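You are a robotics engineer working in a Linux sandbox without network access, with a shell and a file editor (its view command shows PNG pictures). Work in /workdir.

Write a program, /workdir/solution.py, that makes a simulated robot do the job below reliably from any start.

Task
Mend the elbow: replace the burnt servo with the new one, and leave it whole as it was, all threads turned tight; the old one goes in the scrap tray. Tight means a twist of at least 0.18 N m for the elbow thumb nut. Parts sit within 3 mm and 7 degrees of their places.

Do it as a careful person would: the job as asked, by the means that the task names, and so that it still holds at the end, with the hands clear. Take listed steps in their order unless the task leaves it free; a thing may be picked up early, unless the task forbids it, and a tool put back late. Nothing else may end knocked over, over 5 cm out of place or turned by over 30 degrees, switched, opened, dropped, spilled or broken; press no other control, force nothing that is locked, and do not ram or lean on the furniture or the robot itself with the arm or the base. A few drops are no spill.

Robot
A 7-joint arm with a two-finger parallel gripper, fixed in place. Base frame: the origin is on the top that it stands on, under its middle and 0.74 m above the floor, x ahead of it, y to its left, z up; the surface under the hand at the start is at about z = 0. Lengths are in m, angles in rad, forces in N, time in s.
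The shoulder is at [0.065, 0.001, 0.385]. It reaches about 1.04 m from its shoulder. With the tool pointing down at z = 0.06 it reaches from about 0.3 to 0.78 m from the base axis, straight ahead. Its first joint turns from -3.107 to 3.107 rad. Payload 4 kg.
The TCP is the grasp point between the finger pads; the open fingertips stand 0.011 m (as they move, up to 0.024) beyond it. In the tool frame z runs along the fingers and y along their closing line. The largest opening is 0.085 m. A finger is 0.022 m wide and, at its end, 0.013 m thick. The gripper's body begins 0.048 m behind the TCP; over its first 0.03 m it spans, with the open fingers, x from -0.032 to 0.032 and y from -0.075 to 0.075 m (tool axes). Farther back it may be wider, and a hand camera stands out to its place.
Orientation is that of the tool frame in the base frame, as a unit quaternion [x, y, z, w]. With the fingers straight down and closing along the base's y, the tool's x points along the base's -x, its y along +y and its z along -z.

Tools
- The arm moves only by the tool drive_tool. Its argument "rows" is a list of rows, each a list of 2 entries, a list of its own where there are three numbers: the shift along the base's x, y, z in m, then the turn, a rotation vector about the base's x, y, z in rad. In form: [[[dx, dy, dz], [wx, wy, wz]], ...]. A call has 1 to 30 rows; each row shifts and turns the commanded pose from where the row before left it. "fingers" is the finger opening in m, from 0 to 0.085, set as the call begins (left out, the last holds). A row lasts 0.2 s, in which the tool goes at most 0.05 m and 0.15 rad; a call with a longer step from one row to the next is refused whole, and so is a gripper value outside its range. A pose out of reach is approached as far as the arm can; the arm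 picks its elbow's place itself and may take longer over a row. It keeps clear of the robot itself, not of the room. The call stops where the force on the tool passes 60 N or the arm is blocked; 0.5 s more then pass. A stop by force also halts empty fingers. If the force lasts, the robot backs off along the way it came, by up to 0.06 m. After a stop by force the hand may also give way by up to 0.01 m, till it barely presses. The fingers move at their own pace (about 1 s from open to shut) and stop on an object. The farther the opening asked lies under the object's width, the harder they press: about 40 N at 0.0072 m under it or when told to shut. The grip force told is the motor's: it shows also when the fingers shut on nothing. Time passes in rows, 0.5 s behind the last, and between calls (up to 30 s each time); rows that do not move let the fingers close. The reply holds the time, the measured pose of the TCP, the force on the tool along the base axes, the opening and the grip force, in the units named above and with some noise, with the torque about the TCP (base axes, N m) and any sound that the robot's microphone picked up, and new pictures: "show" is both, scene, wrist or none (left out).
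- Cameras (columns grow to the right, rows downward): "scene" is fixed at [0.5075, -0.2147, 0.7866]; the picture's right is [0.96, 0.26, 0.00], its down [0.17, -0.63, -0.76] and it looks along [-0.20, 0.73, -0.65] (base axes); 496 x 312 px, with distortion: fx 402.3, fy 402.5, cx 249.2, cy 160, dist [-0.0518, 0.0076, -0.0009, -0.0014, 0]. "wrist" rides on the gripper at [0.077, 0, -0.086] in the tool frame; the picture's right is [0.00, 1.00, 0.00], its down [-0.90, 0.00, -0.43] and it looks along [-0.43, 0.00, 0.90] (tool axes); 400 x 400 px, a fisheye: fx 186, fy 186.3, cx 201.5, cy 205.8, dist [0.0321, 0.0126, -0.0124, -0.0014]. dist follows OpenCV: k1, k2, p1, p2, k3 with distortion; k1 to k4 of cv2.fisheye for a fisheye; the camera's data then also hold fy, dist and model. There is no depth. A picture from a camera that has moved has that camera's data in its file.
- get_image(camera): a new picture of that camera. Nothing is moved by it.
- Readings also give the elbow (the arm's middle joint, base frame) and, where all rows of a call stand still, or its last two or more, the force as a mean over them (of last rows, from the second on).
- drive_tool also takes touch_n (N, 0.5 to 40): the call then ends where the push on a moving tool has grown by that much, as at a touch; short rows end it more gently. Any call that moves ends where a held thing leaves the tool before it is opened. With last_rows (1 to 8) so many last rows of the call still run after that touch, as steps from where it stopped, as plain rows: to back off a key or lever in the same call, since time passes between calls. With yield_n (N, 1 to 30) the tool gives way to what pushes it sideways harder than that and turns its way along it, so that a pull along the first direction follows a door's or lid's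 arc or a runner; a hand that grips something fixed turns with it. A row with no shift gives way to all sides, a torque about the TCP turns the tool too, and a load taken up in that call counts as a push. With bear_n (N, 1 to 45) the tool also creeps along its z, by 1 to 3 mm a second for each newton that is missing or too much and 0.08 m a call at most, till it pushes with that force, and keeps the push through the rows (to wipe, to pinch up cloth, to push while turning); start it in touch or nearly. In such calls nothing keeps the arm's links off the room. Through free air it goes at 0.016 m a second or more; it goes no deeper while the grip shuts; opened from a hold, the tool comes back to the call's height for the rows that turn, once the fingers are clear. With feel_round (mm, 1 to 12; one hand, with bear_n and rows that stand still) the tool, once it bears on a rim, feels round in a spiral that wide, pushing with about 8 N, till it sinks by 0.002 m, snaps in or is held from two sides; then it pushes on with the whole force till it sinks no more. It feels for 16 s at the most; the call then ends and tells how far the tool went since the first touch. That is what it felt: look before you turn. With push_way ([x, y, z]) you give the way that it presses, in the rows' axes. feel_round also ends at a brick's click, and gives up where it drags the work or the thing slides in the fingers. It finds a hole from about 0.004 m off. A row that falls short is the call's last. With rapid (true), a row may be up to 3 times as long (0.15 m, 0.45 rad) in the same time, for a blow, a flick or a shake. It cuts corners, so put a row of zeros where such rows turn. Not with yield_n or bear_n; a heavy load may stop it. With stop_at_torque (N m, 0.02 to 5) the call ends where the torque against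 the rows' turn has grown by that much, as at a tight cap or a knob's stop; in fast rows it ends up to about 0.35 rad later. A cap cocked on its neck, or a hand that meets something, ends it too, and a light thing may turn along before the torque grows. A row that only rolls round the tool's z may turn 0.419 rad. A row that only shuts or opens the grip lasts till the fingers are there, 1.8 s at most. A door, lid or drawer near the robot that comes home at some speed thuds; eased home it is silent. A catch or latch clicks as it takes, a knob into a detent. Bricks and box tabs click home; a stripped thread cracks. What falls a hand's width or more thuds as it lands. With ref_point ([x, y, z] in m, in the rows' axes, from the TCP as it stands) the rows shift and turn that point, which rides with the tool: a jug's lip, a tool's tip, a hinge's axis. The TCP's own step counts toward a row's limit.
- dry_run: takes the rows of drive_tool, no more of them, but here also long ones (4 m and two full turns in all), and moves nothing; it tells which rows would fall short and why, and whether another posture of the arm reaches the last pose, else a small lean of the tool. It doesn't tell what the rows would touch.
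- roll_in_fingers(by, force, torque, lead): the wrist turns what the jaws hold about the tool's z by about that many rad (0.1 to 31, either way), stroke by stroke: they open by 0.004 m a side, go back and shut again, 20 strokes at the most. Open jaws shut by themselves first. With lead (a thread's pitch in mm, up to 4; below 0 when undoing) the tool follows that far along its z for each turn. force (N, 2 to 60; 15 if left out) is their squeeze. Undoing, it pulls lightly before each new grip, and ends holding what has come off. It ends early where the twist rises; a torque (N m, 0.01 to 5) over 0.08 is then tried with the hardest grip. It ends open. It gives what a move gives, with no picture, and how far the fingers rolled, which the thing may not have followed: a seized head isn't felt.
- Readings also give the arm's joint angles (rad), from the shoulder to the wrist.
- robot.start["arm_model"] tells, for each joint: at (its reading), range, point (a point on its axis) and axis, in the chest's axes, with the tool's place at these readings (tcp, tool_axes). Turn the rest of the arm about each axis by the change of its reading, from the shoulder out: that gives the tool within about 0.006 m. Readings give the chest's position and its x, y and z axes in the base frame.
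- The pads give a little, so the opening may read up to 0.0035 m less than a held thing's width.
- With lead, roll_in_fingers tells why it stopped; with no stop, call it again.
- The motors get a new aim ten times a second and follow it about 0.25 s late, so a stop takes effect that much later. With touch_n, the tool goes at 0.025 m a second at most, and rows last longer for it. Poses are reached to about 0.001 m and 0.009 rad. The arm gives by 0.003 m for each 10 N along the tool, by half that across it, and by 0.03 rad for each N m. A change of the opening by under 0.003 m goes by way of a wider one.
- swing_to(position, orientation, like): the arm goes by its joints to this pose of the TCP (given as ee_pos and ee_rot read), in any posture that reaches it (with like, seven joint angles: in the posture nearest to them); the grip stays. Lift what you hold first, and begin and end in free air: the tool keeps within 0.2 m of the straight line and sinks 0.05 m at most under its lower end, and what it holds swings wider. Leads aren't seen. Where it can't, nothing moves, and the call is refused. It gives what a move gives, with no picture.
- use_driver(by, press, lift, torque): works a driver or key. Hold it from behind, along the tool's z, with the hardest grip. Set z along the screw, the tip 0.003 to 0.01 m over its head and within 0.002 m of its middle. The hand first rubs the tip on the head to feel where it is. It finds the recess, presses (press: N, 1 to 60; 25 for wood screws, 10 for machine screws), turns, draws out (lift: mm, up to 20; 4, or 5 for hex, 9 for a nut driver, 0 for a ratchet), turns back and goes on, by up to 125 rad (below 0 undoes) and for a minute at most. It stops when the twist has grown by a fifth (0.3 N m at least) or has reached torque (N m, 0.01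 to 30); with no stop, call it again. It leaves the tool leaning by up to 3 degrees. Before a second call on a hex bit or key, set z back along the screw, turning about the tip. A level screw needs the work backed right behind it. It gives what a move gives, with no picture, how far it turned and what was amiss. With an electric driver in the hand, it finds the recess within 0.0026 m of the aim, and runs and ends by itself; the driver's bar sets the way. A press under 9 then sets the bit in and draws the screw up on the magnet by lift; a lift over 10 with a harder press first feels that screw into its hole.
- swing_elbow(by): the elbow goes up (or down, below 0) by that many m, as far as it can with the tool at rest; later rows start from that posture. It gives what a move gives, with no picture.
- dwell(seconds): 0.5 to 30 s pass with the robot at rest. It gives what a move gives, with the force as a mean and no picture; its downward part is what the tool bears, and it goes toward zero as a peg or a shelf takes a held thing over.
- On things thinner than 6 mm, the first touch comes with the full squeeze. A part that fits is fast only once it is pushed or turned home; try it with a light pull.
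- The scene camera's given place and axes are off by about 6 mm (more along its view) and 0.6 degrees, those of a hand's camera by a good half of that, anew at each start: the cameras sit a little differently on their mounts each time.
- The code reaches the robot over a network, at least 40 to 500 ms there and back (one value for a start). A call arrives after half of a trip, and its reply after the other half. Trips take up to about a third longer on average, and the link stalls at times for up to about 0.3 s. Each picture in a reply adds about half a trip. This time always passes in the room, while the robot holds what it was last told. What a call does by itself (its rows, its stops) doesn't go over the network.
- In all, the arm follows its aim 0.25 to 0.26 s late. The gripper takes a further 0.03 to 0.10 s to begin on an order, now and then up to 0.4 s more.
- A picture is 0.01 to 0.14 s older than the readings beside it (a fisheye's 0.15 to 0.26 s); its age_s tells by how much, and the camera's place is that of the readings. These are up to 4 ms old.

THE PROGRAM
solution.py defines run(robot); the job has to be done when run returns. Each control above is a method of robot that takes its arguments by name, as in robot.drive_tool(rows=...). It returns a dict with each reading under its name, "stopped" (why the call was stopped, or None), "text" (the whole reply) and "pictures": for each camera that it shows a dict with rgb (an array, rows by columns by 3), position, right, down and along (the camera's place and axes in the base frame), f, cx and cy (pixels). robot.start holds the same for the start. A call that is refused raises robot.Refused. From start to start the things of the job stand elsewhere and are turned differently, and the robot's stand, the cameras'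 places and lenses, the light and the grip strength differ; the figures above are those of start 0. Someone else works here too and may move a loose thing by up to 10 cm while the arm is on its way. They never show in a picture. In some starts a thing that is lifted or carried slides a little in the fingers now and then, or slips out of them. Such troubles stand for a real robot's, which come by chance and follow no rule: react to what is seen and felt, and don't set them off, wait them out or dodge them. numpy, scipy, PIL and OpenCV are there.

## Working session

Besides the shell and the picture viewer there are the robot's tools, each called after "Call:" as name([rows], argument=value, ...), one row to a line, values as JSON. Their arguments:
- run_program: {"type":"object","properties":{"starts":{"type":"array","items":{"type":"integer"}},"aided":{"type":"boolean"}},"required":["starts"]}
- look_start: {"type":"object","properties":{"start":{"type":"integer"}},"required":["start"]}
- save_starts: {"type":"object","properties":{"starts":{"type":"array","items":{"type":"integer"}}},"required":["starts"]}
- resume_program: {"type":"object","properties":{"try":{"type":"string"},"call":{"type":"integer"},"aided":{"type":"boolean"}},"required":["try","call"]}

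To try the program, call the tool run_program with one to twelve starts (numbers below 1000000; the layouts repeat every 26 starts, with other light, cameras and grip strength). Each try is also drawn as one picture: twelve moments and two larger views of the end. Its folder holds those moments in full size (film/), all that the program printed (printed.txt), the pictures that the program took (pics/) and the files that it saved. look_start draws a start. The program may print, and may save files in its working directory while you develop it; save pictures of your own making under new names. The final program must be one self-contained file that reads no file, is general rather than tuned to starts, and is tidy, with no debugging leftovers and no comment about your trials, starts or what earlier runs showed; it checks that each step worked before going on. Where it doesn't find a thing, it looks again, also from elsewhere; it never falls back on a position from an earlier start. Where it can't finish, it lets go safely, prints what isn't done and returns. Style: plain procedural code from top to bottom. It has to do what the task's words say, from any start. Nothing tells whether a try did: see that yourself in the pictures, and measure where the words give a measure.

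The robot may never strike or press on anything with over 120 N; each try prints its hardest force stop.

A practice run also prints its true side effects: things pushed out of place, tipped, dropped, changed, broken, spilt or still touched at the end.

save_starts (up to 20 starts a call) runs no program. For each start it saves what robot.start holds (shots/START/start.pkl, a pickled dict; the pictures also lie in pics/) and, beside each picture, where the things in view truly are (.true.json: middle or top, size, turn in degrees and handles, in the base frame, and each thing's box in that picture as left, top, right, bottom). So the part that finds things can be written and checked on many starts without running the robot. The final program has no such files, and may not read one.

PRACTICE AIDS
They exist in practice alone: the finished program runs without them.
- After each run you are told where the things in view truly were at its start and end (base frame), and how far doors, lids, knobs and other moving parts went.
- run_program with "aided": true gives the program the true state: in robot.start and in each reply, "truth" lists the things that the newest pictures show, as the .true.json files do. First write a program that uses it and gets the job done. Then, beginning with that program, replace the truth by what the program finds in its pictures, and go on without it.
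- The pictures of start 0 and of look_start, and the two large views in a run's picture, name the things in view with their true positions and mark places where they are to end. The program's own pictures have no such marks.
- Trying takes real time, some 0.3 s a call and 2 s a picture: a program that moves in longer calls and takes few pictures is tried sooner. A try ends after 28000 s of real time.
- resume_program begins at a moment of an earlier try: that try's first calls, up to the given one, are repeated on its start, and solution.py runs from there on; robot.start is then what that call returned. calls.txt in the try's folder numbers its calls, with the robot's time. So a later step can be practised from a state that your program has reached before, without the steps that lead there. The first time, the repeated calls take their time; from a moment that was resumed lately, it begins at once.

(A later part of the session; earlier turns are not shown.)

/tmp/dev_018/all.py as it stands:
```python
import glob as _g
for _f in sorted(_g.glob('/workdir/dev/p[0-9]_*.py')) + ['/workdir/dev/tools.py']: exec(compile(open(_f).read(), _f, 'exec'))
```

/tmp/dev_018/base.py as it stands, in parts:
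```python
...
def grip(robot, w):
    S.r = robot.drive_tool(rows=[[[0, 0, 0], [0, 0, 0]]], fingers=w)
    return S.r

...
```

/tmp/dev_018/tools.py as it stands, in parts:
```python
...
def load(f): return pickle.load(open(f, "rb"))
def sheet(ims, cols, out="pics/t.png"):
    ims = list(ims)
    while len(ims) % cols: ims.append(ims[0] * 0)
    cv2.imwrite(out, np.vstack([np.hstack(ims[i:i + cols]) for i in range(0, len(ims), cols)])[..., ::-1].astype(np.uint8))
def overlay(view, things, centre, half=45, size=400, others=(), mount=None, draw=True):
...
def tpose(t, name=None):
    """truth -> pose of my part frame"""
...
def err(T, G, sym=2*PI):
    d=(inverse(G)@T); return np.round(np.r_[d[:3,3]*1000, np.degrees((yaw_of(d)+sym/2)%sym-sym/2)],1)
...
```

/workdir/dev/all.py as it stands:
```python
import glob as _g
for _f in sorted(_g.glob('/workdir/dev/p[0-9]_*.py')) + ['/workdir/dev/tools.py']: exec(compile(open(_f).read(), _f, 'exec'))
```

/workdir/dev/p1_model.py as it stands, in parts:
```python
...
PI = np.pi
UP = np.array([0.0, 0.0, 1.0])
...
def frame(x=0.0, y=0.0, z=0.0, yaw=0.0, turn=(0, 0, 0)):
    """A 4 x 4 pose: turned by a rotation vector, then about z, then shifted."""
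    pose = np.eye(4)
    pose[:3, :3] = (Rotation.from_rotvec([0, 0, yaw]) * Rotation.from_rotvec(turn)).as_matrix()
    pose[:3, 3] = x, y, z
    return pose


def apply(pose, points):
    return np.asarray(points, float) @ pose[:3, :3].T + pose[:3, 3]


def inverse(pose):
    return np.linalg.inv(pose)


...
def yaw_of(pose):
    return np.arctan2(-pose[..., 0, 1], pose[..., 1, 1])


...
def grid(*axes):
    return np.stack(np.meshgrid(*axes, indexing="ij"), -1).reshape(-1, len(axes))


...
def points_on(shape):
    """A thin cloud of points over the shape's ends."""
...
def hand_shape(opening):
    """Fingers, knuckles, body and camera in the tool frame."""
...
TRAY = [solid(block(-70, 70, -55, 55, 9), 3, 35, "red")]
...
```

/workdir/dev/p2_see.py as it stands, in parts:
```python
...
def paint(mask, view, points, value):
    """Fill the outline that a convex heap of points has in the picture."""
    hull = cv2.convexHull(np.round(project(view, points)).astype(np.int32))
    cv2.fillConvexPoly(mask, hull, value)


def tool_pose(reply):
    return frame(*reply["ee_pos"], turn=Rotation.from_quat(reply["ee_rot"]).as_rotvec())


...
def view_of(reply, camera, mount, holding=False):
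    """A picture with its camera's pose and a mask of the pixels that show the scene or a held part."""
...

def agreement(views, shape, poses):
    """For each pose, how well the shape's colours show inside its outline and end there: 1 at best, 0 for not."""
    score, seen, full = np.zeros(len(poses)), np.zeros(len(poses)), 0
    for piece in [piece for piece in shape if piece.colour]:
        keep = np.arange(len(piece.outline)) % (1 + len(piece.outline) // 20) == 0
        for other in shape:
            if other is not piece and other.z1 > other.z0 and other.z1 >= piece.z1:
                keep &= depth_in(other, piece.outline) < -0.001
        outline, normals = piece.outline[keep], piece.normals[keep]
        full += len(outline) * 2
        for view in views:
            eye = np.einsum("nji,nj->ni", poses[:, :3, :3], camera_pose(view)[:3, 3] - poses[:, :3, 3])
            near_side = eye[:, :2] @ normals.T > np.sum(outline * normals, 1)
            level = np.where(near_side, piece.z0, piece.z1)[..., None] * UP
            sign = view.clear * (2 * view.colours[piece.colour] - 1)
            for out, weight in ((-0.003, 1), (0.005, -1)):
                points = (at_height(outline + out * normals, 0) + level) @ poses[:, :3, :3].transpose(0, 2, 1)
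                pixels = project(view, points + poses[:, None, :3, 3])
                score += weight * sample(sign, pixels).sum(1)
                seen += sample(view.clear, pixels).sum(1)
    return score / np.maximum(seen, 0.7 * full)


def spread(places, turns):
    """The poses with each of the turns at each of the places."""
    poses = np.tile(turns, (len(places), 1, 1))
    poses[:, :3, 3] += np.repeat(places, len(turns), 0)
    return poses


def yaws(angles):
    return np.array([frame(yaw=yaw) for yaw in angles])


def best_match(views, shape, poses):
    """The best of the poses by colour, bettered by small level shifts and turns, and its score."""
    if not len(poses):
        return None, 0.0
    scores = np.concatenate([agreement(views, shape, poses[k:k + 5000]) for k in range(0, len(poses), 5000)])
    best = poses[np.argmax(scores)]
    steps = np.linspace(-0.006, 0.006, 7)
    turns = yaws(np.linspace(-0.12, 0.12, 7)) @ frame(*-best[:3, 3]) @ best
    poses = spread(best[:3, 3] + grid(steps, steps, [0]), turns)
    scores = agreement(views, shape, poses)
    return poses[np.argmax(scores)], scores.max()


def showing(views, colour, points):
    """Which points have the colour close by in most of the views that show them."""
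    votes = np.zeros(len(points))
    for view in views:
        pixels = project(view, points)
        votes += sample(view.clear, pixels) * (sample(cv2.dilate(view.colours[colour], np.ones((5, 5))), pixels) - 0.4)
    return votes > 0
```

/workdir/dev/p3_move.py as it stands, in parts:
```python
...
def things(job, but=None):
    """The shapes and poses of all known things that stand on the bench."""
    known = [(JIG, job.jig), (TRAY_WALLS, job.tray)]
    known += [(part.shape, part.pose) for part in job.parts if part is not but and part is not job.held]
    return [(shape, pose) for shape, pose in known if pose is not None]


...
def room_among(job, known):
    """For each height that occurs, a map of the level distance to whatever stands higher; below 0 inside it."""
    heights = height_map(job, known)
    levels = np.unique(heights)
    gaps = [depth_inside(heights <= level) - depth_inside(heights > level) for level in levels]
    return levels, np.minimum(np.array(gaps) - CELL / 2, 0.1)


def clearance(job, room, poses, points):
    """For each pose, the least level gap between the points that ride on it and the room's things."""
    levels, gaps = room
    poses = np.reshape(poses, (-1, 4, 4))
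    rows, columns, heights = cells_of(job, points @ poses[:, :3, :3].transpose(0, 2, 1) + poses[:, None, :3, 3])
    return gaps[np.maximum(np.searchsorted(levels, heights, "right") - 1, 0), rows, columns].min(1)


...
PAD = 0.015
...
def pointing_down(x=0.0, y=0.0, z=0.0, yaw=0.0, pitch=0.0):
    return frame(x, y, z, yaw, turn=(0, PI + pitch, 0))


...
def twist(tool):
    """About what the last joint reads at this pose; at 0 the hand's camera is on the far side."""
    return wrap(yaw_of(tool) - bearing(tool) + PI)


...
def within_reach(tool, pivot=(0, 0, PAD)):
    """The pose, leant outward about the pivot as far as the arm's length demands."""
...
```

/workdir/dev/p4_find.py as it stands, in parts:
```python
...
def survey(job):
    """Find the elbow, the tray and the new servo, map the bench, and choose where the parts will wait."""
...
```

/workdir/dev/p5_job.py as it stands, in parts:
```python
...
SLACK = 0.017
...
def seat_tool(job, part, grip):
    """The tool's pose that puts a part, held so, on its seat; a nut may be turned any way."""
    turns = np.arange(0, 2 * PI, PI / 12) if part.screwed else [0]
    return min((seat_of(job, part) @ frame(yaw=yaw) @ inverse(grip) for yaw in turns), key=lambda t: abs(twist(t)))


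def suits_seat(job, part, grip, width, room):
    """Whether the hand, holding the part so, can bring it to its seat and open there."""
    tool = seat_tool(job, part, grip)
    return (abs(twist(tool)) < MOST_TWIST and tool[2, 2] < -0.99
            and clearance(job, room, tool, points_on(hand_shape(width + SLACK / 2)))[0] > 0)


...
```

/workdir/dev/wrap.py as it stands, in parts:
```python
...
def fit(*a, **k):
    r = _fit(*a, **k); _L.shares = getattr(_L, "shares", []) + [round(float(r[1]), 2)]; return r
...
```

```bash
cd /workdir && sed -n '/> scrap burnt/,/> put_on new/p' runs/021_start127/log.txt | cut -c1-200 | tail -24;  sed -n '/> put_on horn/,/> put_down/p' runs/021_start127/log.txt | cut -c1-200 | grep -v "drive 1 {'show"; grep -h swing runs/021_start123/log.txt | cut -c1-200 | head -5
```

```text
    < confirm burnt servo True (-10.7 0.1 21.9 y0.3 t0.3) TRUE (-11.5 -0.8 22.0 y0.1 t0.1) tilt 0 shares [0.89]
    #129 t638 drive 1  (-11.0 0.6 98.6 y90.6 t0.6) F [0.3, 0.1, 1.2] w62.0 q7 -0.71 el 0.70  
    #130 t640 drive 9 {'touch_n': 4} (-10.7 0.5 63.9 y90.6 t0.5) F [0.3, -0.6, 0.3] w62.0 q7 -0.66 el 0.67  
    #131 t641 drive 1 {'show': 'wrist'} (-10.5 0.6 64.3 y90.6 t0.5) F [-0.7, -0.4, -0.4] w62.0 q7 -0.66 el 0.67  
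    < confirm burnt servo True (-10.7 0.3 21.8 y0.3 t0.5) TRUE (-11.5 -0.8 22.0 y0.1 t0.1) tilt 0 shares [0.9]
    < confirm burnt servo True (-10.6 0.2 21.8 y0.3 t0.5) TRUE (-11.5 -0.8 22.0 y0.1 t0.1) tilt 0 shares [0.86]
    #132 t644 drive 1 {'fingers': 0} (-10.7 0.0 64.4 y90.6 t0.2) F [0.6, -0.1, 0.6] w45.4 q7 -0.66 el 0.67  mean force: [-0.17, -0.35, 0.35]
    #133 t645 drive 1 {'show': 'wrist'} (-10.7 0.0 64.4 y90.6 t0.2) F [0.6, -0.1, 0.3] w45.4 q7 -0.66 el 0.67  
    #134 t647 drive 8 {'touch_n': 15} (-10.4 -0.6 86.7 y90.6 t0.2) F [0.6, 0.3, -0.2] w45.4 q7 -0.69 el 0.69  
  < pick_up True grip [ 0.1 -0.8 42. ] [-0.4  0.7] (-9.8 -0.7 44.7 y-0.0 t0.6)  shares [0.86] 0.67
  > lay_in_tray burnt servo
    #135 t648 drive 2  (-10.3 0.0 155.6 y90.6 t0.2) F [0.1, 0.3, -1.3] w45.4 q7 -0.78 el 0.73  
    #136 t654 drive 24  (295.6 111.5 155.5 y-93.3 t0.9) F [-1.1, -0.6, -0.4] w45.4 q7 1.39 el 0.57  
    #137 t656 drive 2 {'touch_n': 4} (296.3 111.0 115.5 y-92.9 t0.9) F [-0.4, -0.5, -0.5] w45.4 q7 1.39 el 0.55  
    #138 t657 drive 1 {'show': 'wrist'} (296.2 111.0 116.2 y-92.9 t0.9) F [-0.1, 0.2, -0.9] w45.4 q7 1.39 el 0.55  
    < sight_tray True (284.1 99.5 0.0 y86.2 t0.1) [0.65]
    #139 t661 drive 13  (285.2 100.0 96.1 y177.1 t0.8) F [-1.0, -0.3, -0.1] w45.4 q7 -0.02 el 0.55  
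    #140 t665 drive 22 {'touch_n': 2.5} (285.1 99.5 46.5 y177.1 t0.8) F [-0.4, 0.2, -0.5] w45.4 q7 -0.02 el 0.52 STOP stopped in row 19: the force on the tool changed by as much as was ask 
    #141 t666 drive 1 {'fingers': 0.062} (284.1 99.3 46.2 y177.1 t0.8) F [0.1, 0.9, -0.5] w61.8 q7 -0.02 el 0.52  mean force: [-0.09, 0.28, -0.12]
    #142 t668 drive 5  (285.5 99.5 95.8 y177.1 t0.8) F [0.5, 0.5, 0.1] w61.8 q7 -0.02 el 0.55  
    #143 t669 drive 1 {'show': 'wrist'} (285.5 99.5 95.7 y177.1 t0.8) F [-0.2, 0.0, 0.8] w61.8 q7 -0.02 el 0.55  
    < sight_tray True (296.9 107.5 -0.0 y-2.9 t0.1) [0.5]
    < confirm burnt servo True (285.6 99.8 4.5 y86.8 t0.2) TRUE (285.3 94.6 4.0 y87.1 t0.1) tilt 0 shares [0.45]
> put_on new servo
> put_on horn
  > pick_up horn
    #168 t713 drive 1 {'fingers': 0.045} (-10.8 -0.6 113.5 y90.6 t0.7) F [-0.4, 0.4, 0.2] w45.2 q7 -0.79 el 0.71  mean force: [-0.3, 0.04, 0.03]
    #169 t714 drive 1  (-11.3 -0.6 153.5 y90.6 t0.5) F [-0.4, 0.4, -1.2] w45.2 q7 -0.85 el 0.73  
    #170 t717 drive 13  (-68.8 -129.5 153.7 y-179.2 t0.1) F [0.6, 0.2, -0.1] w45.2 q7 0.61 el 0.74  
    #171 t720 drive 4 {'touch_n': 4} (-70.1 -129.3 86.0 y-179.5 t0.1) F [0.0, 0.2, 1.5] w44.9 q7 0.59 el 0.69  
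    < confirm horn True (-69.6 -129.7 0.0 y0.8 t0.0) TRUE (-69.9 -130.4 0.1 y0.1 t0.1) tilt 0 shares [0.83]
    #173 t723 drive 1  (-70.1 -129.3 60.0 y-179.5 t0.1) F [0.1, -0.4, -0.6] w45.4 q7 0.58 el 0.67  
    #174 t725 drive 9 {'touch_n': 4} (-69.2 -129.8 26.7 y-179.5 t0.1) F [0.3, -1.2, -0.2] w44.6 q7 0.58 el 0.65  
    < confirm horn True (-69.9 -129.5 0.0 y-0.3 t0.0) TRUE (-69.9 -130.4 0.1 y0.1 t0.1) tilt 0 shares [0.83]
    < confirm horn True (-69.7 -129.6 0.0 y0.6 t0.0) TRUE (-69.9 -130.4 0.1 y0.1 t0.1) tilt 0 shares [0.79]
    #176 t728 drive 1 {'fingers': 0} (-69.0 -129.8 27.1 y-179.5 t0.2) F [0.4, -0.2, 0.6] w28.2 q7 0.58 el 0.65  mean force: [0.08, 0.08, 0.15]
    #178 t731 drive 6 {'touch_n': 15} (-69.3 -129.8 41.5 y-179.5 t0.2) F [-0.3, 0.4, 0.2] w28.2 q7 0.58 el 0.66  
  < pick_up True grip [-0.6 -1.1 27. ] [0.1 0.1] (-70.0 -128.8 14.5 y0.3 t0.1)  shares [0.79] 0.84
  > insert horn
  < insert False (-70.0 -128.8 14.5 y0.3 t0.1)
  > put_down horn
    #36 t302 swing 0 {'by': 0.3} (-1.0 -48.7 169.9 y-0.1 t0.5) F [-0.5, 0.1, 0.2] w27.7 q7 3.06 el 0.68  out of reach, approached as far as the arm can: row 1
    #59 t538 swing 0 {'by': 0.3} (-1.3 50.4 149.0 y19.2 t0.3) F [-0.5, -0.3, 0.9] w27.5 q7 3.03 el 0.67  out of reach, approached as far as the arm can: row 1
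    #119 t651 swing 0 {'by': 0.3} (-68.7 -129.1 160.3 y0.7 t0.4) F [0.3, 0.4, -0.1] w27.7 q7 -2.04 el 0.71  out of reach, approached as far as the arm can: row 1
        #182 t764 swing 0 {'by': 0.3} (-145.1 -37.6 219.8 y-151.6 t0.2) F [0.0, 0.4, -0.3] w70.0 q7 0.98 el 0.77  out of reach, approached as far as the arm can: row 1
    #199 t796 swing 0 {'by': 0.3} (-12.0 -2.0 110.8 y-90.1 t0.3) F [-0.2, -0.4, -1.0] w44.8 q7 1.92 el 0.70  out of reach, approached as far as the arm can: row 1
```

```bash
cd /workdir && cat >> dev/tools.py <<'EOF'
def job_at(run, c):
    job = SimpleNamespace(**load(f"runs/{run}/survey.pkl")); r = load(f"runs/{run}/c{c:03d}.pkl"); st = r["_state"]
    job.mount, job.jig, job.tray, job.grip, job.width, job.held = st["mount"], st["jig"], st["tray"], st["grip"], st["width"], None
    for p in job.parts:
        p.pose = st["poses"][p.name]
        if p.name == st["held"]: job.held = p
    job.reply, job.aim = r, tool_pose(r)
    return job, r, view_of(r, "wrist", job.mount, holding=job.held is not None)
EOF
cat > /tmp/c.py <<'EOF'
exec(open('dev/all.py').read())
job,r,v=job_at("021_start127",177)
g=job.grip.copy(); g[:3,3]=[-.0006,-.0011,.027]
room=room_among(job,things(job)); tool=seat_tool(job,job.held,g); P=points_on(hand_shape(job.width+SLACK/2))
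c=np.array([clearance(job,room,tool,p[None])[0] for p in P]); print(twist(tool),tool[2,2],c.min(), (apply(inverse(job.jig)@tool,P[np.argsort(c)[:4]])*1000).round(1))
print((inverse(job.jig)@job.parts[-1].pose).round(4))
EOF
python3 /tmp/c.py
```

```text
0.2637783370577296 -0.9999979863630797 -0.00375 [[ -3.4 -47.2  94.1]
 [ -2.8  52.   93.8]
 [ -2.1 -54.   94.1]
 [  4.6 -52.4  94.1]]
[[ 0.9999 -0.0129  0.0012 -0.0109]
 [ 0.0129  0.9999  0.0014 -0.    ]
 [-0.0012 -0.0014  1.      0.0214]
 [ 0.      0.      0.      1.    ]]
```

```bash
cd /workdir && cat > /tmp/c.py <<'EOF'
exec(open('dev/all.py').read())
job,r,v=job_at("021_start127",166)
part=job.parts[4]
for p in job.parts: print(p.name, ((inverse(job.jig)@p.pose)[:3,3]*1000).round(), np.degrees(yaw_of(inverse(job.jig)@p.pose)).round())
room = room_among(job, things(job, but=part))
for (yaw,width) in part.grips:
    tool = within_reach(part.pose @ pointing_down(z=part.rise-PAD, yaw=yaw) @ frame(z=-PAD)); grip=inverse(tool)@part.pose
    st=seat_tool(job,part,grip);P=points_on(hand_shape(width+SLACK/2))
    c=np.array([clearance(job,room,st,p[None])[0] for p in P])
    print(yaw, clearance(job, room, tool, points_on(hand_shape(width + SLACK)))[0], twist(tool), twist(st), suits_seat(job, part, grip, width, room), c.min(), (apply(inverse(job.jig)@st,P[np.argmin(c)])*1000).round(1))
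EOF
python3 /tmp/c.py; sed -n '/> put_down horn/,$p' runs/021_start127/log.txt | grep -E "free_spot horn|confirm horn|watch|insert" | sed -n '1,40p' | cut -c1-150 | sed -n '1,3p;9,20p'
```

```text
front nut [-29. 161.  -0.] -0.0
back nut [-119. -141.    0.] -0.0
bridge [ 71. 130.   0.] 90.0
forearm [  70. -130.    0.] -0.0
horn [ -70. -130.    0.] 1.0
burnt servo [286. 100.   4.] 87.0
new servo [-11.  -0.  23.] 0.0
1.5707963267948966 -0.00375 -0.9151952731932891 -1.3081671785034388 True 0.01375 [18.3 -1.9 62. ]
-1.5707963267948966 -0.00375 2.226397380396504 1.8334254750863535 True 0.01375 [-18.3   1.9  62. ]
0 0.023749998 -2.4859920049080735 -2.878963921990783 False -0.00375 [  3.5 -53.   93. ]
3.141592653589793 0.023749998 0.6556006486817196 0.2626287315990097 False -0.00375 [-3.5 53.  93. ]
    < watch True grip [-0.1 -0.2 25.6] [ 0.3 -0.2] (-70.8 -129.8 24.3 y-0.2 t0.5) TRUE (-71.3 -130.4 24.1 y0.1 t0.1) tilt 1 shares [0.81] 0.83
    < confirm horn True (-69.8 -129.9 0.0 y0.7 t0.0) TRUE (-69.9 -130.4 0.1 y0.1 t0.1) tilt 0 shares [0.85]
  > insert new servo
  > insert horn
  < insert False (-70.0 -128.8 14.5 y0.3 t0.1)
    < free_spot horn (210.0 -50.0 -0.0 y0.0 t0.0)
    < watch True grip [-0.6 -1.1 27. ] [ 0.1 -0.2] (209.1 -49.9 25.0 y-0.1 t0.1) TRUE (208.5 -50.6 25.1 y-0.9 t0.1) tilt 0 shares [0.83] 0.82
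    < confirm horn True (210.1 -49.5 0.0 y-0.9 t0.0) TRUE (210.0 -50.6 0.1 y-0.9 t0.1) tilt 0 shares [0.83]
    < confirm horn True (209.7 -49.7 0.0 y-0.4 t0.0) TRUE (210.0 -50.6 0.1 y-0.9 t0.1) tilt 0 shares [0.91]
    < confirm horn True (210.1 -49.5 0.0 y-0.5 t0.0) TRUE (210.0 -50.6 0.1 y-0.9 t0.1) tilt 0 shares [0.88]
    < confirm horn True (209.9 -49.6 0.0 y-0.5 t0.0) TRUE (210.0 -50.6 0.1 y-0.9 t0.1) tilt 0 shares [0.87]
  > insert horn
    < watch True grip [-0.3 -0.4 26.3] [ 0.  -0.2] (-0.0 -0.0 77.6 y0.1 t0.1) TRUE (-0.2 -0.8 78.0 y-0.9 t0.1) tilt 0 shares [0.87] 0.87
  < insert True (-0.1 -1.1 59.1 y0.1 t0.1)
  < confirm horn True (-0.1 -0.2 57.2 y-0.1 t0.1) TRUE (-0.2 -2.2 59.0 y-0.9 t0.1) tilt 0 shares [0.73]
```

```bash
cd /workdir && cat > /tmp/c.py <<'EOF'
exec(open('dev/all.py').read())
import re
ims=[]
for run in sorted(glob.glob("runs/021_*")):
    L=open(run+"/log.txt").read().split("\n"); last=None
    for l in L:
        m=re.match(r"\s*#(\d+)",l)
        if m: last=int(m.group(1))
        if "< sight_tray" in l and last>30:
            job,r,v=job_at(run[5:],last)
            G=[tpose(t) for t in r["truth"] if t["name"]=="scrap"][0]
            old=job.tray
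            if job.held: paint(v.clear,v,apply(v.tool@job.grip,points_on(job.held.shape)),0)
            places = apply(job.jig, grid(np.arange(-0.7, 0.7, 0.008), np.arange(-0.5, 0.5, 0.008), [0]))
            places = places[showing([v], "red", places + 0.02 * UP)]
            pose, score = best_match([v], TRAY, spread(places, yaws(np.arange(0, PI, PI / 15))))
            F=[fit([v],TRAY,g,[0.004,0.004,0,0,0,0.06]) for g in (pose,pose@frame(yaw=PI/2),old)]
            print(run[9:],last,"%.2f"%score,*["%s %.2f"%(err(f[0],G,PI)[[0,1,3]].round().astype(int),f[1]) for f in F])
            if len(ims)<8 and (job.held or len(ims)%2): ims.append(overlay(v,[(TRAY,F[2][0])],G[:3,3],half=130,size=400))
sheet(ims,4)
EOF
python3 /tmp/c.py
```

```text
start105 163 0.76 [-14 -17 -90] 0.66 [-19 -17   0] 0.21 [-2 -2  1] 0.60
start105 168 1.00 [-2 -2  0] 0.47 [ -1  -2 -90] 0.32 [ 1 -2  0] 0.48
start105 361 0.50 [-12 -16 -90] 0.39 [-15 -11   0] 0.41 [-2  2  0] 0.47
start107 143 1.00 [-1  3  0] 0.63 [  0   3 -90] 0.42 [-1  3  0] 0.63
start107 148 1.00 [-1  3  0] 0.55 [ 0  5 89] 0.23 [-1  3  0] 0.55
start108 140 0.65 [-2  6  1] 0.59 [ -2  10 -89] 0.33 [-2 -1  0] 0.52
start108 145 0.59 [-30  -1   1] 0.28 [-32  -2 -88] 0.22 [-2  8  0] 0.60
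start108 323 1.00 [-3  2  0] 0.47 [  1  -4 -89] 0.38 [-31   1   0] 0.26
start111 141 1.00 [1 3 0] 0.62 [ 0  2 89] 0.50 [1 3 0] 0.61
start111 146 0.95 [ 0  3 -1] 0.51 [ 1  2 90] 0.35 [ 0  3 -1] 0.52
start111 334 0.50 [-13 -14  90] 0.39 [-10 -11   0] 0.44 [2 3 0] 0.47
start113 142 1.00 [2 0 0] 0.57 [ 0  0 90] 0.33 [ 2 -3  0] 0.56
start113 147 0.99 [ 2 -1  0] 0.49 [ 1 -2 90] 0.26 [ 2 -1  0] 0.50
start113 299 0.48 [22  2  0] 0.21 [ 23   1 -89] 0.01 [3 2 0] 0.46
start114 140 1.00 [ 2 -3  0] 0.68 [ -3   0 -90] 0.29 [ 2 -3  0] 0.67
start114 145 0.54 [-24  -1   4] 0.33 [-25  -1 -88] 0.05 [2 0 0] 0.54
start114 298 0.57 [-1 -3  0] 0.48 [ -5 -14  88] 0.24 [-19   2   1] 0.42
start116 141 0.99 [-3 -1  0] 0.56 [ -1  -3 -90] 0.49 [-3 -2  1] 0.55
start116 146 0.50 [-26   0   0] 0.23 [-28  -2 -89] 0.13 [-3  0  0] 0.47
start116 305 0.45 [-3 12  0] 0.42 [ -3  17 -90] 0.49 [-26   2   0] 0.23
start123 141 0.99 [-1  2  0] 0.64 [-3  1 90] 0.36 [-1 -2 -1] 0.49
start123 146 0.64 [-1  2  0] 0.51 [-4  2 90] 0.40 [-1  2  0] 0.53
start123 388 0.50 [20  1  0] 0.44 [13  0 90] 0.34 [-2  1  0] 0.48
start124 140 0.99 [ 0  1 -1] 0.66 [-5  0 88] 0.27 [ 0 -2 -1] 0.53
start124 145 1.00 [-2 -2 -1] 0.67 [ 1 -1 89] 0.06 [-2  2 -1] 0.55
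start124 297 0.51 [-12 -20  89] 0.44 [-18 -11  -1] 0.42 [-3  1 -1] 0.57
start126 143 0.99 [ 3 -1  1] 0.39 [  0  -3 -89] 0.38 [-2 -4  0] 0.60
start126 148 0.50 [-14 -17 -90] 0.33 [-18 -18   1] 0.14 [ 1 -2  0] 0.59
start126 334 0.55 [17 -3  0] 0.35 [ 12  -1 -89] 0.21 [-12 -18 -90] 0.34
start127 138 0.85 [-12 -14  90] 0.48 [-17 -13   0] 0.21 [1 0 0] 0.57
start127 143 1.00 [0 0 0] 0.50 [ 1  0 89] 0.05 [-13  -7 -89] 0.33
start127 313 1.00 [2 3 0] 0.62 [ 4 -2 89] 0.40 [-3  3  0] 0.48
start129 141 0.99 [0 3 0] 0.65 [-2  2 90] 0.39 [0 3 0] 0.66
start129 146 0.50 [-14 -17 -88] 0.26 [-16 -15   3] 0.09 [0 3 0] 0.53
```

View /workdir/pics/t.png

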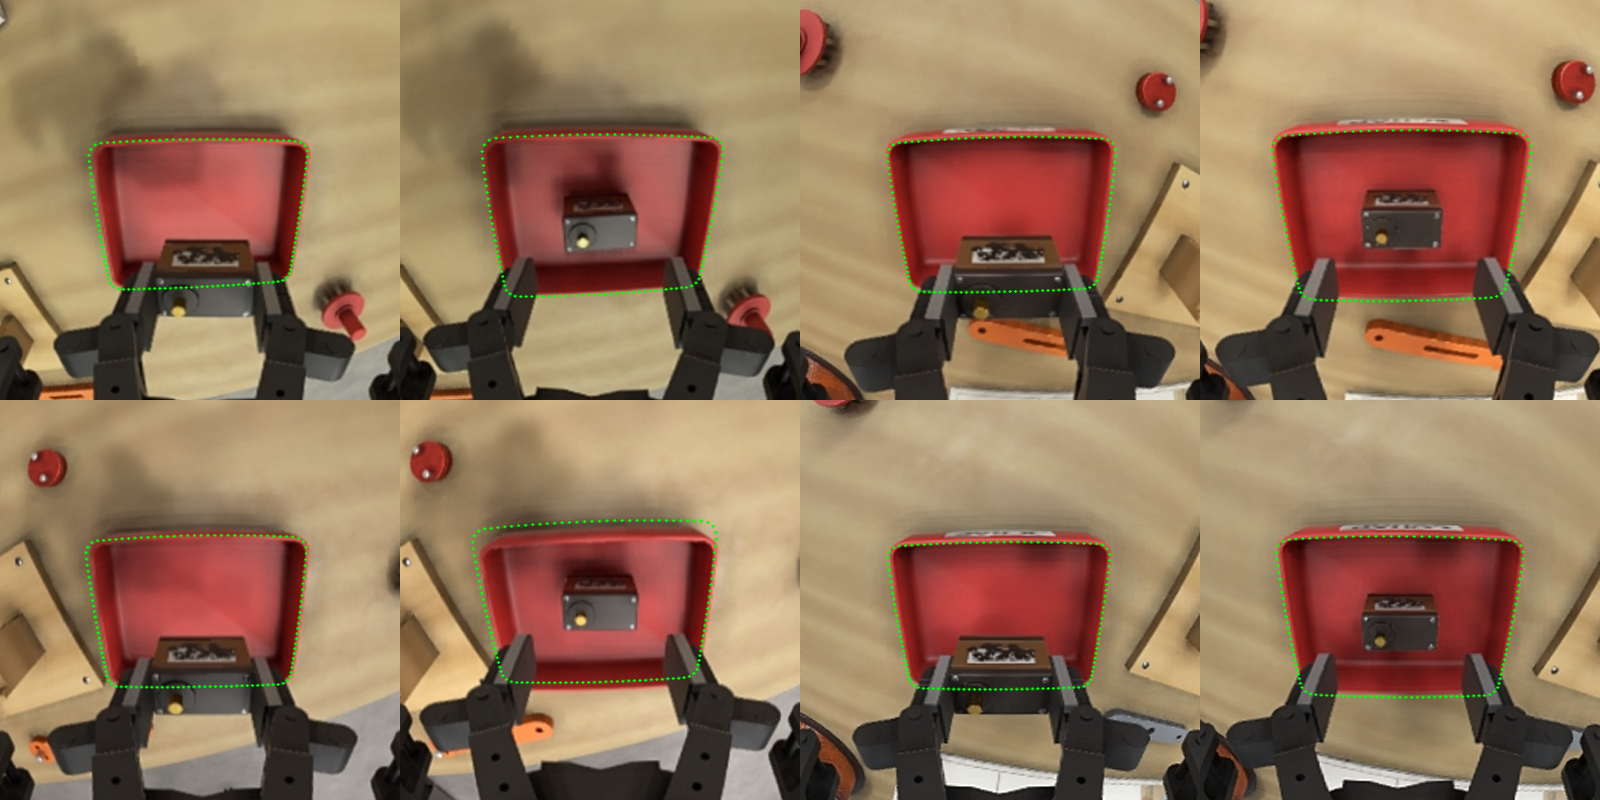

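```bash
cd /workdir && python3 - <<'EOF'
def sub(f,a,b):
    s=open(f).read(); assert s.count(a)==1,(f,a,s.count(a)); open(f,'w').write(s.replace(a,b))
sub('dev/p2_see.py','def agreement(views, shape, poses):','def agreement(views, shape, poses, slack=0.0):')
sub('dev/p2_see.py','for out, weight in ((-0.003, 1), (0.005, -1)):','for out, weight in ((-0.003 - slack, 1), (0.005 + slack, -1)):')
sub('dev/p2_see.py','def best_match(views, shape, poses):','def best_match(views, shape, poses, slack=0.0):')
sub('dev/p2_see.py','agreement(views, shape, poses[k:k + 5000]) for','agreement(views, shape, poses[k:k + 5000], slack) for')
EOF
cat > /tmp/c.py <<'EOF'
exec(open('dev/all.py').read())
import re
R={}
for run in sorted(glob.glob("runs/021_*")):
    L=open(run+"/log.txt").read().split("\n"); last=None
    for l in L:
        m=re.match(r"\s*#(\d+)",l)
        if m: last=int(m.group(1))
        if "< sight_tray" in l:
            if last>30: job,r,v=job_at(run[5:],last); V=[v]
            else:
                job=SimpleNamespace(**load(run+"/survey.pkl")); rs=[load(f) for f in sorted(glob.glob(run+"/c*.pkl"))[1:4]]; V=[view_of(r,"wrist",job.mount) for r in rs]; r=rs[1]
            G=[tpose(t) for t in r["truth"] if t["name"]=="scrap"][0]
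            if job.held: paint(v.clear,v,apply(v.tool@job.grip,points_on(job.held.shape)),0)
            places = apply(job.jig, grid(np.arange(-0.7, 0.7, 0.008), np.arange(-0.5, 0.5, 0.008), [0]))
            places = places[showing(V, "red", places + 0.02 * UP)]
            for slack,n in ((0,15),(0.003,30),(0.005,30),(0.005,15)):
                pose, score = best_match(V, TRAY, spread(places, yaws(np.arange(0, PI, PI / n))),slack)
                f=fit(V,TRAY,pose,[0.004,0.004,0,0,0,0.06]); e=err(f[0],G,PI)
                R.setdefault((slack,n),[]).append((np.hypot(*e[:2]),abs(e[3]),score,run[9:],last))
for k,v in R.items(): print(k,len(v),"min score %.2f"%min(x[2] for x in v),[(round(float(x[0])),round(float(x[1])),round(float(x[2]),2),*x[3:]) for x in sorted(v)[::-1][:5]])
EOF
python3 /tmp/c.py
```

```text
(0, 15) 46 min score 0.45 [(30, 1, 0.59, 'start108', 145), (26, 0, 0.5, 'start116', 146), (24, 4, 0.54, 'start114', 145), (23, 89, 0.51, 'start124', 297), (22, 0, 0.48, 'start113', 299)]
(0.003, 30) 46 min score 0.44 [(31, 4, 0.48, 'start129', 146), (30, 1, 0.59, 'start108', 145), (5, 6, 0.62, 'start124', 297), (5, 0, 0.62, 'start113', 15), (4, 1, 0.59, 'start114', 15)]
(0.005, 30) 46 min score 0.44 [(26, 0, 0.61, 'start108', 145), (6, 1, 0.7, 'start124', 297), (5, 0, 0.62, 'start113', 15), (4, 0, 1.0, 'start111', 334), (4, 0, 0.73, 'start116', 15)]
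(0.005, 15) 46 min score 0.58 [(26, 0, 0.61, 'start108', 145), (6, 1, 0.7, 'start124', 297), (5, 0, 0.62, 'start113', 15), (4, 0, 1.0, 'start111', 334), (4, 0, 0.72, 'start116', 15)]
```

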